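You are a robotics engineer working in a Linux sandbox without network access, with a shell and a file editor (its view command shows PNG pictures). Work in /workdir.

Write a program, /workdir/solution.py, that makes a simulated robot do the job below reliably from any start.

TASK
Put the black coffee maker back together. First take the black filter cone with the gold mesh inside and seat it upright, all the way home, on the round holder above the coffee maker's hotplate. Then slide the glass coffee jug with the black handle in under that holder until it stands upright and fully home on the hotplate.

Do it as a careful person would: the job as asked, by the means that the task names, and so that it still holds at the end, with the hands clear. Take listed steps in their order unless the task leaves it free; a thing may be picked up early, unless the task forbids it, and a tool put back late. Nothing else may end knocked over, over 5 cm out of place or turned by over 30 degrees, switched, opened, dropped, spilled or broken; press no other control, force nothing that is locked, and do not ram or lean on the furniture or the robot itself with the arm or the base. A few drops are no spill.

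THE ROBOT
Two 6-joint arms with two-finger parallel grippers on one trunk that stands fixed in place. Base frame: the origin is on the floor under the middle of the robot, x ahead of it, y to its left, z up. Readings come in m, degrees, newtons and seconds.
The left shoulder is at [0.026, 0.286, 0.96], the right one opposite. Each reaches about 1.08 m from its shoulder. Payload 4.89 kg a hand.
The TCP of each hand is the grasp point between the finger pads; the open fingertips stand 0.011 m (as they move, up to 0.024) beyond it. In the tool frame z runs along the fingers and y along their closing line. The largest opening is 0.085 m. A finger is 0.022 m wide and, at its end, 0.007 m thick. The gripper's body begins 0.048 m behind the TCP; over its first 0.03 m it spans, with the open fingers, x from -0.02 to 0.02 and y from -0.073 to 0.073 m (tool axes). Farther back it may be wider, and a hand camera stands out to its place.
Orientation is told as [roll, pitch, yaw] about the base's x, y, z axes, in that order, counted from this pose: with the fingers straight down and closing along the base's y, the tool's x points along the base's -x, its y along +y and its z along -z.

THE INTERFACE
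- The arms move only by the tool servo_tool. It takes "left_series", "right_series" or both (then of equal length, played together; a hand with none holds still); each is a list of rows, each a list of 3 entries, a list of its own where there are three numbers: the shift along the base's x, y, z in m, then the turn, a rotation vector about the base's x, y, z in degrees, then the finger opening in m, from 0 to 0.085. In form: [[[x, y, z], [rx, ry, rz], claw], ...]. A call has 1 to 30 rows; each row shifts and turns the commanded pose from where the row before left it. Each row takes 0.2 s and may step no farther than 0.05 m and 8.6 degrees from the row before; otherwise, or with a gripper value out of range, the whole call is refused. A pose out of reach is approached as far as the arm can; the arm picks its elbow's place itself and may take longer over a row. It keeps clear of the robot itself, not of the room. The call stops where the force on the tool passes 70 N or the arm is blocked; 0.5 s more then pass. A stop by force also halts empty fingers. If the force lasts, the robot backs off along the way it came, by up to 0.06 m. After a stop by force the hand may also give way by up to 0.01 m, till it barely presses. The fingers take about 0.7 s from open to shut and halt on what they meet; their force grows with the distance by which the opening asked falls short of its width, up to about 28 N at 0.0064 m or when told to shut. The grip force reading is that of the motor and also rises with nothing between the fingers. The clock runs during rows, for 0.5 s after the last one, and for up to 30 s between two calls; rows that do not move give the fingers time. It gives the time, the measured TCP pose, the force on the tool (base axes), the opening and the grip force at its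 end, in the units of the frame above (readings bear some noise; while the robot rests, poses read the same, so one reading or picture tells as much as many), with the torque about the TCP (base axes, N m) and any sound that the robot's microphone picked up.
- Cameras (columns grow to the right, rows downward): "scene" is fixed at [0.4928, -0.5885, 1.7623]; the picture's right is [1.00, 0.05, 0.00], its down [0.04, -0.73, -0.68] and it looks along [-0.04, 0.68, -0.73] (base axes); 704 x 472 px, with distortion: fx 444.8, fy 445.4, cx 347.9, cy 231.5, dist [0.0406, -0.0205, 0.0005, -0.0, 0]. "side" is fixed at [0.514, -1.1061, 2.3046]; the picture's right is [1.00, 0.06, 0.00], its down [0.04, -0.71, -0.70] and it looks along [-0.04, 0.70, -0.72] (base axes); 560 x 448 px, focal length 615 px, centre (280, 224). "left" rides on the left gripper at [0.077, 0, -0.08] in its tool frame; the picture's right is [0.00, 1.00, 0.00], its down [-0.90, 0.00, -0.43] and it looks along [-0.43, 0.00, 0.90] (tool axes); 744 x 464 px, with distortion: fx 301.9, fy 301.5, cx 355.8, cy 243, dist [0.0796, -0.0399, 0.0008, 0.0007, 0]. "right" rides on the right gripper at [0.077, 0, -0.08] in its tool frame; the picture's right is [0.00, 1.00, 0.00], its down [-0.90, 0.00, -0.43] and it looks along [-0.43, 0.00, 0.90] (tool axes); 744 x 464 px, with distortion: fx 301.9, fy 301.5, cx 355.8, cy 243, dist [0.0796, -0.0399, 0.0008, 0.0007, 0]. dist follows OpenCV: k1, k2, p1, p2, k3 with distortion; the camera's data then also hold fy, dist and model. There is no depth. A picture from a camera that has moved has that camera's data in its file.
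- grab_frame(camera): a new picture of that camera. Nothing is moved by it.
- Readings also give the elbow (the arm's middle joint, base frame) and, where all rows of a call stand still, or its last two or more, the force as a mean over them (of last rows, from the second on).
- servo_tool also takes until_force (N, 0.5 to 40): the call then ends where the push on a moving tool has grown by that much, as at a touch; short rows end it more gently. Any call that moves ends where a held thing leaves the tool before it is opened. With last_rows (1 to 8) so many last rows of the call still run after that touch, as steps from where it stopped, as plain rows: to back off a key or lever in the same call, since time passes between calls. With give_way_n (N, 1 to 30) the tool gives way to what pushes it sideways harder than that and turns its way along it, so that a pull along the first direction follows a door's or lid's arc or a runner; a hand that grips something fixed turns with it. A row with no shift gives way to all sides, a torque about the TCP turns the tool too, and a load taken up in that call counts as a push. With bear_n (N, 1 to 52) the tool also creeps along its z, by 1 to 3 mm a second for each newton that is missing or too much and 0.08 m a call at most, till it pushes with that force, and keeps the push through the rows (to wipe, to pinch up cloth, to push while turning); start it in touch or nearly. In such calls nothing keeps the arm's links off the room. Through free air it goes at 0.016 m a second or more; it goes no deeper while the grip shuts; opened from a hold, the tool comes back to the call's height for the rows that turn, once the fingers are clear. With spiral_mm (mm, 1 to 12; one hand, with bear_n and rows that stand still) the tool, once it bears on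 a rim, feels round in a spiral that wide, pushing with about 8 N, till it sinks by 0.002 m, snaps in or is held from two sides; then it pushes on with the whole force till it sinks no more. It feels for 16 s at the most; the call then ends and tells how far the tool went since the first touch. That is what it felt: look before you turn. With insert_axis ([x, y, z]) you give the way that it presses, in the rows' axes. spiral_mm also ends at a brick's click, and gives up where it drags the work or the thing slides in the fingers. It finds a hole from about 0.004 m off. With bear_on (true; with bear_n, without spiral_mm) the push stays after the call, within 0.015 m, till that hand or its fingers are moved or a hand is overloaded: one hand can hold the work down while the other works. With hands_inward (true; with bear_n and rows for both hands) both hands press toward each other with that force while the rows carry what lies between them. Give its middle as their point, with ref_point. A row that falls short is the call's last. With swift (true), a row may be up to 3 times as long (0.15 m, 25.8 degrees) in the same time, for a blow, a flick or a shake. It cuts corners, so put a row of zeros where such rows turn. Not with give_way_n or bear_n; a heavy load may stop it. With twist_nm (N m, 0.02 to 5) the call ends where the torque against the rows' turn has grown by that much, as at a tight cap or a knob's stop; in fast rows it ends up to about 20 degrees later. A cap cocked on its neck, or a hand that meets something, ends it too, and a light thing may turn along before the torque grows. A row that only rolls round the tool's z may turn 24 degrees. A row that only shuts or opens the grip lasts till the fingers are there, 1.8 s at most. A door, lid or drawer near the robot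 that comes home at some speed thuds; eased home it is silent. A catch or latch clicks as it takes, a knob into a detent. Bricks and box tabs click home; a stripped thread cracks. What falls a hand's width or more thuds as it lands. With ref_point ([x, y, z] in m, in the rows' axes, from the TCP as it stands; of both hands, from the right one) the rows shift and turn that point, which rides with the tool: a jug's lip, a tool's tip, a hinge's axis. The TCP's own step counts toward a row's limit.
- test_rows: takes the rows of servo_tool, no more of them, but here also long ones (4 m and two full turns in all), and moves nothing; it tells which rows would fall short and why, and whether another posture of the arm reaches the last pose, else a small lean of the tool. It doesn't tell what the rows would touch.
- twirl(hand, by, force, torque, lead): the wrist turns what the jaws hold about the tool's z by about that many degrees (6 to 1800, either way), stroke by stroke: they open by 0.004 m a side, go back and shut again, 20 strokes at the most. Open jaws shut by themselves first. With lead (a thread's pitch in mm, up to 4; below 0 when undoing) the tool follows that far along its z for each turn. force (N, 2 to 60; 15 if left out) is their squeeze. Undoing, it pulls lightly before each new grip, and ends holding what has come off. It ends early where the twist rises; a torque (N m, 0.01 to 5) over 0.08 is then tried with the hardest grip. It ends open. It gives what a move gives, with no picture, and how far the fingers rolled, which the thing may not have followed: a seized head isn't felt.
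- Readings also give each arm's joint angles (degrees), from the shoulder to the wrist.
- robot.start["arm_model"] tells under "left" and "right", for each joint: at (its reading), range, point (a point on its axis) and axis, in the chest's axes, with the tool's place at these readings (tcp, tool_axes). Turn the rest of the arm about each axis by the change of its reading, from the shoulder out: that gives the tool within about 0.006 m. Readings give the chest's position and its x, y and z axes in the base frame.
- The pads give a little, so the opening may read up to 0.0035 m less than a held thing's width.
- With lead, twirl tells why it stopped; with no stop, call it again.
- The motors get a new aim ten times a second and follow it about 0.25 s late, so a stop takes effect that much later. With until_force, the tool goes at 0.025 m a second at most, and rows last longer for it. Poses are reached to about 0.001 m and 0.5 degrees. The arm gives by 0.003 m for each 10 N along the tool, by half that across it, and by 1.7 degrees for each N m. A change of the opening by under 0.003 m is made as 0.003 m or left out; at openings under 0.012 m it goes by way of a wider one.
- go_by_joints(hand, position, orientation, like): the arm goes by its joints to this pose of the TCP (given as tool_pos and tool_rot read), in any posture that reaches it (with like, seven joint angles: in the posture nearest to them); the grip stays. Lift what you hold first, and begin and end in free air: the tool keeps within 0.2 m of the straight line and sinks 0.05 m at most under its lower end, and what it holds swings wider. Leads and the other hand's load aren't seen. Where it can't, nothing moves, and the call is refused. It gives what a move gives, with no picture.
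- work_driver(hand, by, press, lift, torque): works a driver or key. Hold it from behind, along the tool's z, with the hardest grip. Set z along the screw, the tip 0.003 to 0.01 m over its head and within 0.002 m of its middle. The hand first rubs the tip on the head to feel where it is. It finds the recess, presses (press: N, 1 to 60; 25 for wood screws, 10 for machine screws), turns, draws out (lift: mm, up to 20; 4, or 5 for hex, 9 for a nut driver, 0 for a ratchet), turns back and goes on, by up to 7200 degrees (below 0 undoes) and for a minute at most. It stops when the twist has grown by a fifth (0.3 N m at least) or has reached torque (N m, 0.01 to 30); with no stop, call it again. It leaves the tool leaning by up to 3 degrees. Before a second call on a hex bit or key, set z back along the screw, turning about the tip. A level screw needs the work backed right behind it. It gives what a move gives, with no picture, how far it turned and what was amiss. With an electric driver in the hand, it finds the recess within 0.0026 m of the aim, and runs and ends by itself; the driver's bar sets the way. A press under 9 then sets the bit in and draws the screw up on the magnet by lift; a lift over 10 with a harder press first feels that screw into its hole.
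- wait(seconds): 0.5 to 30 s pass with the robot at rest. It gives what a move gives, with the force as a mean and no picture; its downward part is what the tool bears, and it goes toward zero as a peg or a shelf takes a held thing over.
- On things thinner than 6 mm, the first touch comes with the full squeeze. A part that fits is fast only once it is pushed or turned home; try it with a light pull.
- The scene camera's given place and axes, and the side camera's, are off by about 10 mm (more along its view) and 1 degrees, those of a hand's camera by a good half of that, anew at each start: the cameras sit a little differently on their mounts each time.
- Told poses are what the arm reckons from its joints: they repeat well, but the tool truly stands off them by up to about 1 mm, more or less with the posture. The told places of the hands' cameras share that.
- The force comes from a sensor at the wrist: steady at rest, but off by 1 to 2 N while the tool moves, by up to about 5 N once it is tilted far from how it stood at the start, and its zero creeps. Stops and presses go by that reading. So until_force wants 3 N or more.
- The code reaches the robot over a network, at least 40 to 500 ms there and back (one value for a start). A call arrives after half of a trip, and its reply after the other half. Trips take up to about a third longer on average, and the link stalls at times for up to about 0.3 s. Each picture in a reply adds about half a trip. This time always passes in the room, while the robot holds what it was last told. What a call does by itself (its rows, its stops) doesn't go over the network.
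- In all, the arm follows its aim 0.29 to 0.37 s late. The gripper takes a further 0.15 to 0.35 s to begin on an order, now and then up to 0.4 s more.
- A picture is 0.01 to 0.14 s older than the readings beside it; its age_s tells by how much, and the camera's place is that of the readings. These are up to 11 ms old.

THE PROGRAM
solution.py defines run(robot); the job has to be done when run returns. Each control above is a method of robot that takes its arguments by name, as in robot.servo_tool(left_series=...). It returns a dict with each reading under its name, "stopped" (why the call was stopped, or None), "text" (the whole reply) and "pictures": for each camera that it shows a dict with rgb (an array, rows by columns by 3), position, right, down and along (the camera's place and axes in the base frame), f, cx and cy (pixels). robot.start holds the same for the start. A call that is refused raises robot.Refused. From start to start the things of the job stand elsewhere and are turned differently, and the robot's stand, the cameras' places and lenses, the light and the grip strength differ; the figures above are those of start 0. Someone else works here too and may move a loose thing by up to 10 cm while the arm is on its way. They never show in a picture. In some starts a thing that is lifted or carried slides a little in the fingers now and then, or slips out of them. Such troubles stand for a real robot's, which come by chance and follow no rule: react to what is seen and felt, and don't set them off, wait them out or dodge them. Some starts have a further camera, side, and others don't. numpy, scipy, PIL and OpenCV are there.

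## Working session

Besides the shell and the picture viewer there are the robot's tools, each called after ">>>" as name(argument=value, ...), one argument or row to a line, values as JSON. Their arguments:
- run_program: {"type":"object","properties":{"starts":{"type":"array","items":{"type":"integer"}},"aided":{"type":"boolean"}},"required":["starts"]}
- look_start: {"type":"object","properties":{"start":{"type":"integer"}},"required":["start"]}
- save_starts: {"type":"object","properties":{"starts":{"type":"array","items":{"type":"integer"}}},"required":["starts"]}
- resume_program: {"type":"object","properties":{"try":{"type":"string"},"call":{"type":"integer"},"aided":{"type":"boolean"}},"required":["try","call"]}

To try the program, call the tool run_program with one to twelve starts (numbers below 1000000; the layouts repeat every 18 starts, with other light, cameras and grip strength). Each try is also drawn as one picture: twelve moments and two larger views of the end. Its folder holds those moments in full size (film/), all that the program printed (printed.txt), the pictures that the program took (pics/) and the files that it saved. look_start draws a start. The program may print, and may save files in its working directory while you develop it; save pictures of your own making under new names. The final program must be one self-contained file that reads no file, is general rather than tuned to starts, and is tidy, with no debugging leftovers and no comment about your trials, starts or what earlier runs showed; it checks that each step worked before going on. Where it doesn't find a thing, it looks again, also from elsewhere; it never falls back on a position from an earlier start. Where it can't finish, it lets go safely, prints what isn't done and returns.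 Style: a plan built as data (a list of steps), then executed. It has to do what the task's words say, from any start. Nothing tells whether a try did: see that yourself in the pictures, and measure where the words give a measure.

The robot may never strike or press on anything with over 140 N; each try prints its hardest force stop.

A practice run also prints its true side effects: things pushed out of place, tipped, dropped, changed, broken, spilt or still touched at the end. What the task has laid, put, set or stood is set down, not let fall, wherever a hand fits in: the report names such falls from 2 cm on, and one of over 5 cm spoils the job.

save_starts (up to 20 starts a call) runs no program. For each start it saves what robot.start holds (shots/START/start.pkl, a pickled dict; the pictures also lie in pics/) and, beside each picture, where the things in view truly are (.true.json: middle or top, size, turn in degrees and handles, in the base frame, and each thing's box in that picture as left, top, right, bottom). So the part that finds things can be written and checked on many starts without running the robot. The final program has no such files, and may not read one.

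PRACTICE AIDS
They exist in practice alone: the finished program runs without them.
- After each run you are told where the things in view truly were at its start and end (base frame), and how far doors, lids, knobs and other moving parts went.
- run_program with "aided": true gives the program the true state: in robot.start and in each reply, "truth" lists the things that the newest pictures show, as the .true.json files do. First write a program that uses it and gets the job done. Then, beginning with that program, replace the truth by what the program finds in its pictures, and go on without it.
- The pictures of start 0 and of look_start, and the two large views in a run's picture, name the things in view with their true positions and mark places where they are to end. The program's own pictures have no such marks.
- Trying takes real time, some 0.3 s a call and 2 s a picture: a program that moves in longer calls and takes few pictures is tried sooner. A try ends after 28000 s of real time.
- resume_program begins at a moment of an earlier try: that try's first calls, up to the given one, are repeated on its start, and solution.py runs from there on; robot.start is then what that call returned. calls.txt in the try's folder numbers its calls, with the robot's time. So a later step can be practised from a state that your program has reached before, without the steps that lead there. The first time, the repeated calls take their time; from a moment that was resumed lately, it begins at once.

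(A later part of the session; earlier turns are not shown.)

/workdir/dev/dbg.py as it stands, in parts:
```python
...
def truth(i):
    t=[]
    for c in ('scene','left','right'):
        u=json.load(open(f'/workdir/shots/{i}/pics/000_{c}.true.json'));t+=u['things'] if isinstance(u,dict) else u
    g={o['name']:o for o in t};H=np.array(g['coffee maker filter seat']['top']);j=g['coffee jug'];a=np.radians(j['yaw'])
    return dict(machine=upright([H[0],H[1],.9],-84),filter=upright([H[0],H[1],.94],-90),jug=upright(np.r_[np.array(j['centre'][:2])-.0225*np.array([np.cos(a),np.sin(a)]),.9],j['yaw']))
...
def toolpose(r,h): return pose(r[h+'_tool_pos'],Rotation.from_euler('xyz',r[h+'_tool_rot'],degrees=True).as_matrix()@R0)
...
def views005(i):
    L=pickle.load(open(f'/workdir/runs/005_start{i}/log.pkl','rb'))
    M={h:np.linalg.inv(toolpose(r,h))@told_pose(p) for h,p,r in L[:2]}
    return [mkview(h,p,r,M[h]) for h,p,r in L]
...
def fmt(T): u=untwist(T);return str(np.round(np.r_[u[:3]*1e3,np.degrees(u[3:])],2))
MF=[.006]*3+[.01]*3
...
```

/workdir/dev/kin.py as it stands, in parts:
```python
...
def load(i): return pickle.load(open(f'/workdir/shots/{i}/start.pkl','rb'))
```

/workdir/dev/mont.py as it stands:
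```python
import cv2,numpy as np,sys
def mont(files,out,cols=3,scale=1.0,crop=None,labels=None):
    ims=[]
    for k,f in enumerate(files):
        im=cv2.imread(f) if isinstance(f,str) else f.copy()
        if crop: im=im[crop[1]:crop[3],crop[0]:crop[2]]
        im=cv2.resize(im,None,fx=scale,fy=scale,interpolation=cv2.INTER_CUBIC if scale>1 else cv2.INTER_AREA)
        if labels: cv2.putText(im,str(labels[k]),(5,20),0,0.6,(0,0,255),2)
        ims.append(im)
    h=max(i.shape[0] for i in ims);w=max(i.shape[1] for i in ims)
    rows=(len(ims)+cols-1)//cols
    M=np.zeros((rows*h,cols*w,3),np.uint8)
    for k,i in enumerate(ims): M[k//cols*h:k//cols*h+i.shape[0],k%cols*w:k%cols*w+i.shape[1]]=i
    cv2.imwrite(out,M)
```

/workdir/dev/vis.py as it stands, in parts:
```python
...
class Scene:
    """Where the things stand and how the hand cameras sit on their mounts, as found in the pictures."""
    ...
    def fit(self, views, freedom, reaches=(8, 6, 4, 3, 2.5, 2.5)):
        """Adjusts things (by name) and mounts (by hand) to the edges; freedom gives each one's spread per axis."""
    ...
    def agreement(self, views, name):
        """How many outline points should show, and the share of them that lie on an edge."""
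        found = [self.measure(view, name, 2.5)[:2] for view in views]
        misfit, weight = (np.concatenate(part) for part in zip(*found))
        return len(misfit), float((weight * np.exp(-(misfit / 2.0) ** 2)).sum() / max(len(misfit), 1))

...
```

View /workdir/dev/m1.png

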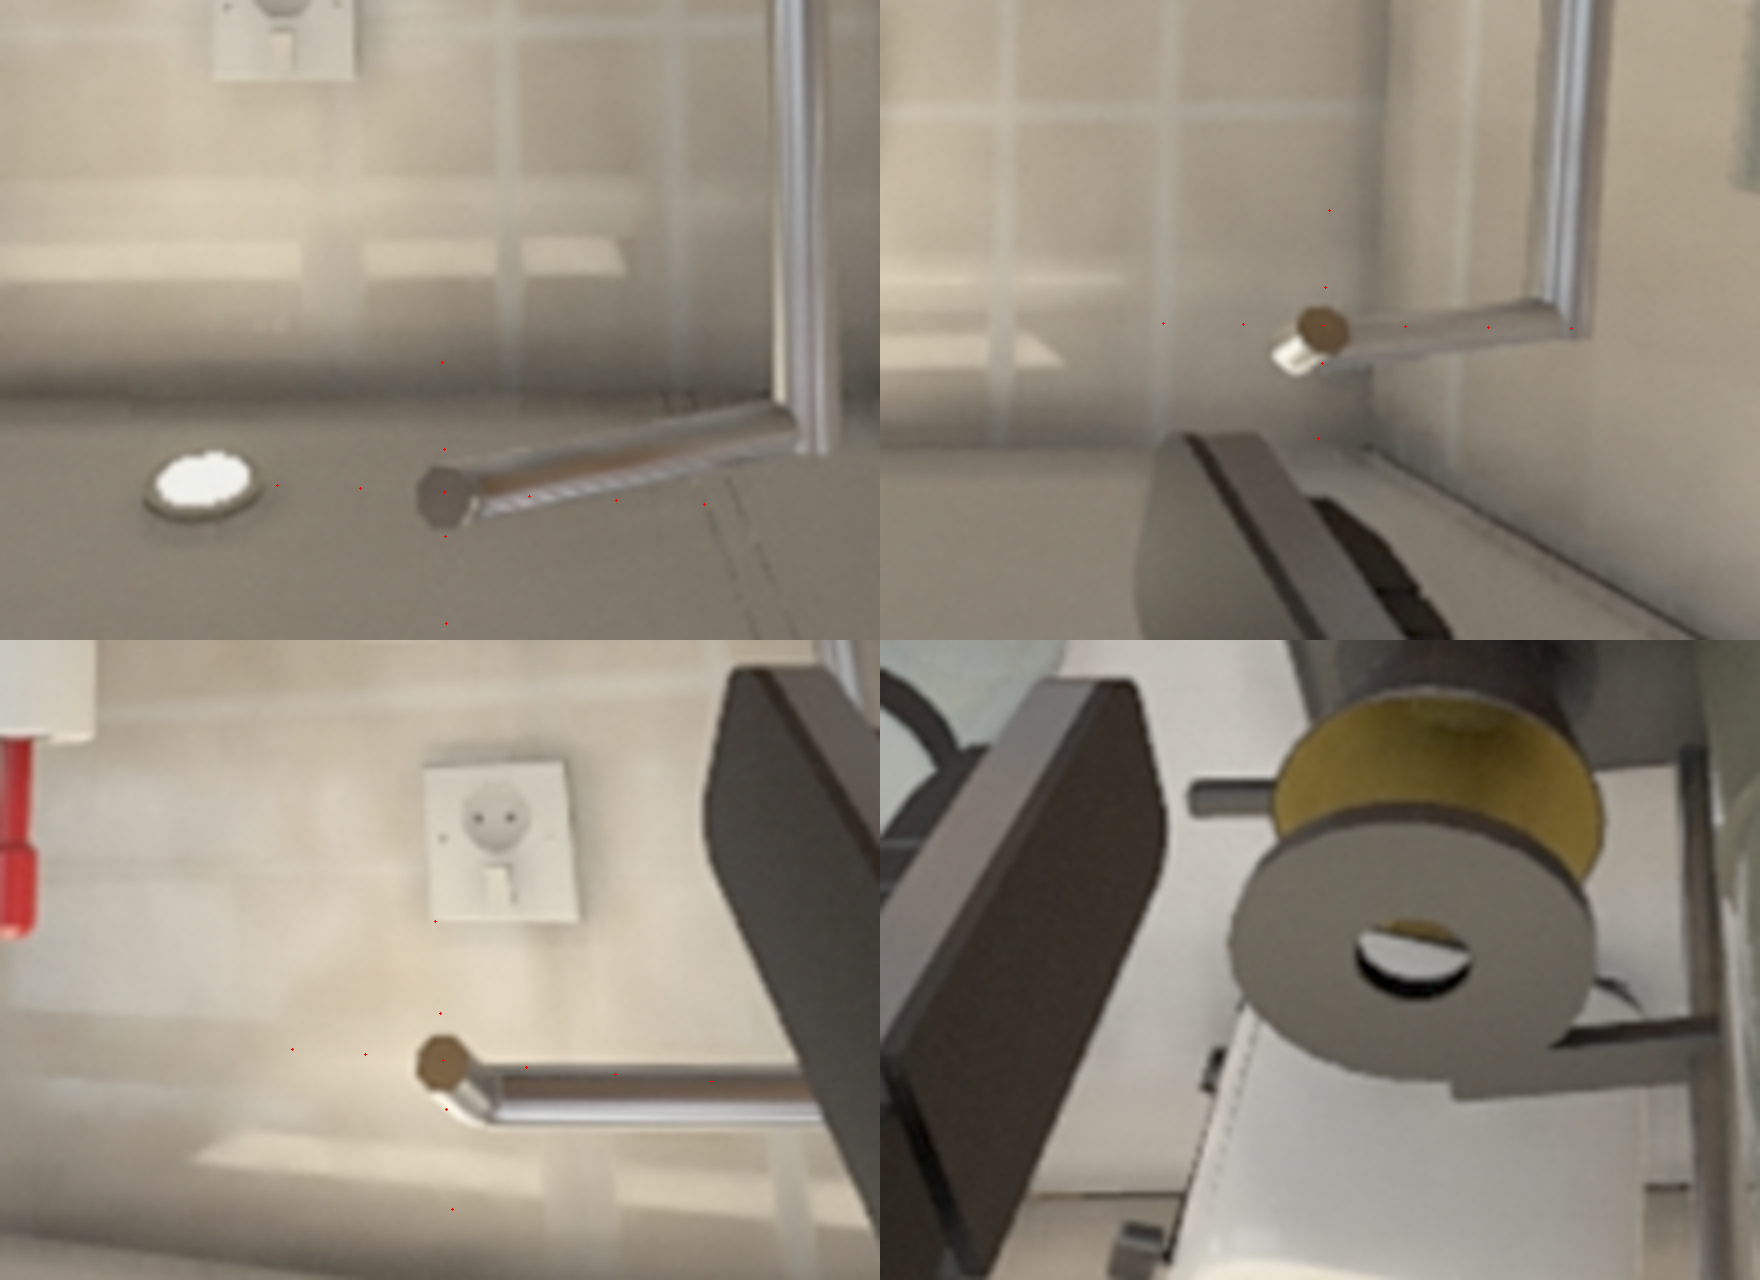

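```bash
cd /workdir/dev; cat > t5.py <<'E'
from dbg import *
cal=pickle.load(open('cal.pkl','rb'))
tiny=[1e-5]*6
for i in cal:
  for mode in ('pic','reading'):
    vs=views005(i);sc=Scene();sc.mounts,sc.poses=dict(cal[i][0]),dict(cal[i][1]);T=truth(i)
    use=[vs[k] for k in (0,1,2,3,4,5,8,9,10,11,12,13,14)]
    if mode=='reading':
        for v in use:
            own=np.linalg.inv(v.grippers[v.hand][1])@v.told;t=toolpose(v.r,v.hand);v.told=t@own;v.grippers[v.hand]=(v.grippers[v.hand][0],t)
    sc.fit(use,dict(left=MF,right=MF,machine=STAND if 0 else [.01,.01,1e-5,1e-5,1e-5,.05],filter=[.01,.01,1e-5,1e-5,1e-5,.05],jug=[.01,.01,1e-5,1e-5,1e-5,.05]))
    print(i,mode,[fmt(np.linalg.inv(T[n])@sc.poses[n]) for n in T],[round(sc.agreement(use,n)[1],3) for n in T])
    if mode=='pic':
        print('   diff base frame',[np.round(1e3*(v.grippers[v.hand][1][:3,3]-toolpose(v.r,v.hand)[:3,3]),1).tolist() for v in use if v.hand=='right'])
E
python t5.py
```

```text
0 pic ['[-2.03 -1.13  0.    0.   -0.    0.1 ]', '[-1.79 -1.33 -0.    0.    0.    0.62]', '[ 0.71 -1.61 -0.   -0.   -0.    0.07]'] [0.741, 0.894, 0.803]
   diff base frame [[-0.0, 0.0, -0.0], [0.0, -0.7, -0.2], [-0.6, 0.3, 0.1], [-0.3, 1.9, 0.3], [-0.8, 1.5, 1.1], [-0.7, 1.4, 0.9], [-0.4, 1.9, 0.6]]
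0 reading ['[-0.81 -0.83  0.    0.   -0.    0.02]', '[-0.56 -1.04 -0.    0.    0.    0.23]', '[-0.19 -0.23  0.   -0.   -0.    0.02]'] [0.753, 0.913, 0.801]
10 pic ['[ 0.04  0.35  0.   -0.   -0.    0.29]', '[ 0.02  0.45 -0.    0.    0.   -0.07]', '[-2.11  0.36  0.    0.   -0.   -0.07]'] [0.746, 0.886, 0.697]
   diff base frame [[0.0, 0.0, 0.0], [0.3, 0.1, -0.1], [0.5, 0.2, 0.3], [1.7, 0.4, 0.7], [1.4, 0.4, 0.9], [1.4, 0.4, 1.1], [1.4, 0.4, 1.5]]
10 reading ['[ 0.07 -0.32  0.   -0.   -0.    0.02]', '[ 0.25 -0.32 -0.    0.    0.   -0.1 ]', '[-1.07 -0.09  0.    0.   -0.   -0.27]'] [0.754, 0.891, 0.726]
14 pic ['[ 0.47  0.07  0.   -0.    0.    0.06]', '[ 0.5   0.04 -0.    0.    0.    0.02]', '[-1.25 -0.87  0.    0.    0.    0.38]'] [0.735, 0.91, 0.829]
   diff base frame [[0.0, 0.0, 0.0], [0.2, -0.4, -0.3], [0.4, -0.4, -0.1], [0.6, -0.1, 0.1], [0.5, 0.7, 0.9], [0.3, 0.1, 0.4], [0.6, 0.3, 0.4]]
14 reading ['[ 0.35 -0.33  0.   -0.    0.   -0.04]', '[ 0.58 -0.33 -0.    0.    0.    0.01]', '[-1.1  -0.35  0.    0.    0.    0.44]'] [0.731, 0.903, 0.816]
```

```bash
cd /workdir/runs; grep -h -i -A2 "stop" 004_start9/printed.txt 004_start12/printed.txt | cut -c1-260 | head -40; echo; grep -h "" 004_start9/printed.txt | cut -c1-200 | sed -n 1,45p; python -c "
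import pickle;print({k:round(float(v),4) for k,v in pickle.load(open('../dev/G.pkl','rb')).items()})"
```

```text
STOPPED stopped in row 5 (right hand): the held thing left the tool; the commanded pose is now the measured one
EV ee jug lift 15.4 slide [ -8. -12. -27.] tilt 0 foot 0.9 open 0.0 14.4 [0.2, -0.2, -0.3] stopped in row 5 (right hand): the held thing left the tool; the commanded pose is now the measured one
LOST
AFTER coffee jug (array([ 0.62422517, -0.04979712,  0.9       ]), -126.0, 0)
--
STOPPED stopped in row 9 (right hand): the force on the tool changed by as much as was asked; the commanded pose now lies on the row's line, as far along as the tool got
   ee jug down 46.1 slide [-0. -0. -0.] tilt 0 foot 0.9 open 0.0136 23.8 [0.8, -0.5, -1.4] stopped in row 9 (right hand): the force on the tool changed by as much as was asked; the commanded pose now lies on the row's line, as far along as the tool got
STOPPED stopped in row 9 (right hand): the arm was blocked (forearm on something outside); the commanded pose is now the measured one
STOPPED stopped in row 3 (right hand): the arm was blocked (forearm on something outside); the commanded pose is now the measured one
STOPPED stopped in row 2 (right hand): the arm was blocked; the commanded pose is now the measured one
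MISSED permanent mesh coffee filter [0.598 0.17  0.94 ] -90.0 [0.60049488 0.19582483 0.94      ] -82.0
   filter shut 75.0 slide [0. 0. 0.] tilt 0 foot 0.94 open 0.0139 23.6 [-1.2, 1.2, 0.1] None
--
STOPPED stopped in row 4 (right hand): the arm was blocked (hand on something outside); the commanded pose is now the measured one
STOPPED stopped in row 2 (right hand): the arm was blocked (hand on something outside); the commanded pose is now the measured one
STOPPED stopped in row 3 (right hand): the arm was blocked; the commanded pose is now the measured one
STOPPED stopped in row 3 (right hand): the arm was blocked; the commanded pose is now the measured one
STOPPED stopped in row 9 (right hand): the force on the tool passed its limit at 90 N (the readings are from after the stop); the commanded pose is now the measured one
MISSED coffee jug [ 0.598  -0.1795  0.9   ] -90.0 [ 0.60139268 -0.19550343  0.885     ] -91.0
MOVED before coffee jug [ 0.60017756 -0.16853084  0.9       ] -93.0 [ 0.628  -0.1205  0.9   ] -90.0
--
STOPPED stopped in row 7 (right hand): the force on the tool changed by as much as was asked; the commanded pose now lies on the row's line, as far along as the tool got
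EV ee jug down 154.1 slide [ 0. -1. -3.] tilt 2 foot 0.942 open 0.0136 23.4 [-1.6, 0.7, -2.0] stopped in row 7 (right hand): the force on the tool changed by as much as was asked; the commanded pose now lies on the row's line, as far along as the tool got
END (array([0.60782817, 0.15503812, 1.098     ]), -63.0, 0) (array([0.6   , 0.1675, 0.94  ]), -90.0, 0) [0.598 0.17  0.   ]
--
STOPPED stopped in row 4 (right hand): the held thing left the tool; the commanded pose is now the measured one
EV ee jug carry 26.7 slide [-14.  -1. -27.] tilt 0 foot 0.9 open 0.0 21.5 [0.0, 0.2, 0.1] stopped in row 4 (right hand): the held thing left the tool; the commanded pose is now the measured one
LOST
AFTER coffee jug (array([ 0.64586164, -0.05657135,  0.9       ]), -158.0, 0)
--
STOPPED stopped in row 9 (right hand): the force on the tool changed by as much as was asked; the commanded pose now lies on the row's line, as far along as the tool got
   ee jug down 63.8 slide [-1. -0.  0.] tilt 0 foot 0.9 open 0.0136 36.1 [0.1, 0.5, -1.4] stopped in row 9 (right hand): the force on the tool changed by as much as was asked; the commanded pose now lies on the row's line, as far along as the tool got
STOPPED stopped in row 9 (right hand): the arm was blocked; the commanded pose is now the measured one
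STOPPED stopped in row 2 (right hand): the arm was blocked (forearm on something outside); the commanded pose is now the measured one
MISSED permanent mesh coffee filter [0.648 0.17  0.94 ] -90.0 [0.65049488 0.19482483 0.94      ] -82.0
   filter shut 98.3 slide [0. 0. 0.] tilt 0 foot 0.94 open 0.0139 35.9 [-0.8, -2.1, -0.1] None
--
STOPPED stopped in row 5 (right hand): the force on the tool changed by as much as was asked; the commanded pose now lies on the row's line, as far along as the tool got
   filter down 131.7 slide [-0. -2. -4.] tilt 4 foot 1.097 open 0.0139 35.7 [-0.7, -1.7, -0.9] stopped in row 5 (right hand): the force on the tool changed by as much as was asked; the commanded pose now lies on the row's line, as far along as the tool got
STOPPED stopped in row 5 (right hand): the arm was blocked; the commanded pose is now the measured one

   ee jug shut 13.4 slide [0. 0. 0.] tilt 0 foot 0.9 open 0.0136 23.8 [-0.5, -1.6, 1.1] None
STOPPED stopped in row 5 (right hand): the held thing left the tool; the commanded pose is now the measured one
EV ee jug lift 15.4 slide [ -8. -12. -27.] tilt 0 foot 0.9 open 0.0 14.4 [0.2, -0.2, -0.3] stopped in row 5 (right hand): the held thing left the tool; the commanded pose is now the measured one
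LOST
AFTER coffee jug (array([ 0.62422517, -0.04979712,  0.9       ]), -126.0, 0)
   ee jug shut 34.3 slide [0. 0. 0.] tilt 0 foot 0.9 open 0.0139 23.9 [-0.1, -1.5, 0.7] None
   ee jug lift 36.2 slide [ 1.  0. -0.] tilt 1 foot 0.924 open 0.0136 24.0 [-0.1, 0.0, -3.0] None
   ee jug carry 37.8 slide [ 0.  0. -0.] tilt 1 foot 0.923 open 0.0136 23.6 [0.5, -0.4, -2.9] None
   ee jug carry 39.3 slide [ 0. -0. -1.] tilt 1 foot 0.924 open 0.0136 24.0 [0.4, -0.3, -2.6] None
   ee jug carry 40.8 slide [ 0.  0. -1.] tilt 1 foot 0.923 open 0.0136 23.8 [0.8, -0.3, -2.8] None
   ee jug turn 42.3 slide [-0. -0. -1.] tilt 0 foot 0.924 open 0.0136 23.4 [0.5, 0.0, -3.1] None
   ee jug turn 43.8 slide [ 0. -1. -1.] tilt 1 foot 0.922 open 0.0136 23.5 [0.8, -0.2, -2.4] None
STOPPED stopped in row 9 (right hand): the force on the tool changed by as much as was asked; the commanded pose now lies on the row's line, as far along as the tool got
   ee jug down 46.1 slide [-0. -0. -0.] tilt 0 foot 0.9 open 0.0136 23.8 [0.8, -0.5, -1.4] stopped in row 9 (right hand): the force on the tool changed by as much as was asked; the commanded pose now 
STOPPED stopped in row 9 (right hand): the arm was blocked (forearm on something outside); the commanded pose is now the measured one
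STOPPED stopped in row 3 (right hand): the arm was blocked (forearm on something outside); the commanded pose is now the measured one
STOPPED stopped in row 2 (right hand): the arm was blocked; the commanded pose is now the measured one
MISSED permanent mesh coffee filter [0.598 0.17  0.94 ] -90.0 [0.60049488 0.19582483 0.94      ] -82.0
   filter shut 75.0 slide [0. 0. 0.] tilt 0 foot 0.94 open 0.0139 23.6 [-1.2, 1.2, 0.1] None
   filter lift 76.9 slide [0. 1. 0.] tilt 0 foot 0.97 open 0.0139 23.6 [-0.9, 1.4, -1.3] None
EV filter out 79.4 slide [-0. -1. -2.] tilt 3 foot 0.963 open 0.0139 24.0 [-0.2, 1.2, -0.6] None
EV filter out 81.9 slide [  1.  -7. -20.] tilt 12 foot 0.934 open 0.0139 23.6 [-1.0, 1.6, 1.3] None
   filter out 84.4 slide [  2.  -8. -19.] tilt 12 foot 0.933 open 0.0139 24.1 [-0.8, 0.9, -0.1] None
   filter out 86.9 slide [  1.  -7. -20.] tilt 12 foot 0.934 open 0.0139 23.8 [-1.4, 1.0, 0.3] None
EV filter up 88.4 slide [  2.  -9. -23.] tilt 15 foot 0.975 open 0.0139 23.8 [-1.2, 0.9, -0.6] None
   filter up 89.9 slide [  1. -10. -22.] tilt 15 foot 1.02 open 0.0139 23.6 [-1.4, 1.7, -0.4] None
   filter up 91.4 slide [  1. -10. -22.] tilt 15 foot 1.066 open 0.0139 23.4 [-1.3, 2.0, -0.7] None
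   filter up 92.9 slide [  2. -10. -23.] tilt 15 foot 1.112 open 0.0139 24.4 [-1.5, 1.7, -0.5] None
   filter adj 94.0 slide [  2. -10. -22.] tilt 15 foot 1.118 open 0.0139 23.4 [-0.5, 0.7, -0.4] None
   filter over 96.7 slide [  1. -10. -22.] tilt 15 foot 1.119 open 0.0139 23.9 [-2.0, 0.7, -0.2] None
   filter over 99.3 slide [  2. -10. -22.] tilt 15 foot 1.118 open 0.0139 23.9 [-1.5, 0.8, -0.2] None
   filter over 102.0 slide [  1. -10. -22.] tilt 15 foot 1.118 open 0.0139 23.6 [-1.6, 0.7, -1.1] None
   filter adj 103.4 slide [  1. -10. -22.] tilt 15 foot 1.105 open 0.0139 23.8 [-0.9, 1.1, 0.0] None
   filter down 105.1 slide [  1.  -9. -22.] tilt 15 foot 1.091 open 0.0139 24.0 [-1.7, 1.5, 0.5] None
STOPPED stopped in row 4 (right hand): the arm was blocked (hand on something outside); the commanded pose is now the measured one
STOPPED stopped in row 2 (right hand): the arm was blocked (hand on something outside); the commanded pose is now the measured one
STOPPED stopped in row 3 (right hand): the arm was blocked; the commanded pose is now the measured one
STOPPED stopped in row 3 (right hand): the arm was blocked; the commanded pose is now the measured one
STOPPED stopped in row 9 (right hand): the force on the tool passed its limit at 90 N (the readings are from after the stop); the commanded pose is now the measured one
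MISSED coffee jug [ 0.598  -0.1795  0.9   ] -90.0 [ 0.60139268 -0.19550343  0.885     ] -91.0
MOVED before coffee jug [ 0.60017756 -0.16853084  0.9       ] -93.0 [ 0.628  -0.1205  0.9   ] -90.0
   ee jug shut 131.6 slide [0. 0. 0.] tilt 0 foot 0.9 open 0.0136 23.7 [-0.3, 0.8, 0.4] None
   ee jug lift 133.5 slide [ 0.  0. -1.] tilt 0 foot 0.926 open 0.0136 23.9 [-1.0, 1.5, -2.5] None
EV ee jug lift 135.2 slide [ 0. -2. -4.] tilt 4 foot 0.943 open 0.0136 24.1 [-1.2, 0.7, -2.5] None
   ee jug align 136.2 slide [ 0. -2. -5.] tilt 4 foot 0.943 open 0.0136 23.6 [-1.4, 0.7, -2.5] None
{'ro': 0.0617, 'ri': 0.0199, 'rt': 0.0097, 'bx0': -0.2337, 'bx1': 0.084, 'by0': -0.0802, 'by1': 0.0794, 'bh': 0.0399, 'br': 0.0175, 'bz': 0.0024, 'fr': 0.0638, 'fb': 0.0306, 'fg': 0.0621, 'fh': 0.0953, 'hz0': 0.0761, 'hz1': 0.0853, 'hw': 0.0058, 'ht': 0.0988, 'jo': 0.0468, 'ji': 0.0463, 'j0': 0.1083, 'j1': 0.1235, 'jr': 0.0065, 'jza': 0.1161, 'jbx': 0.0877, 'jzb': 0.1123, 'jcx': 0.0952, 'jzc': 0.1022, 'jdx': 0.0978, 'jzd': 0.0382, 'px': 0.0107, 'py0': 0.0421, 'py1': 0.0487, 'pz': 0.0104, 'pr': 0.0029, 'pl': 0.0369}
```

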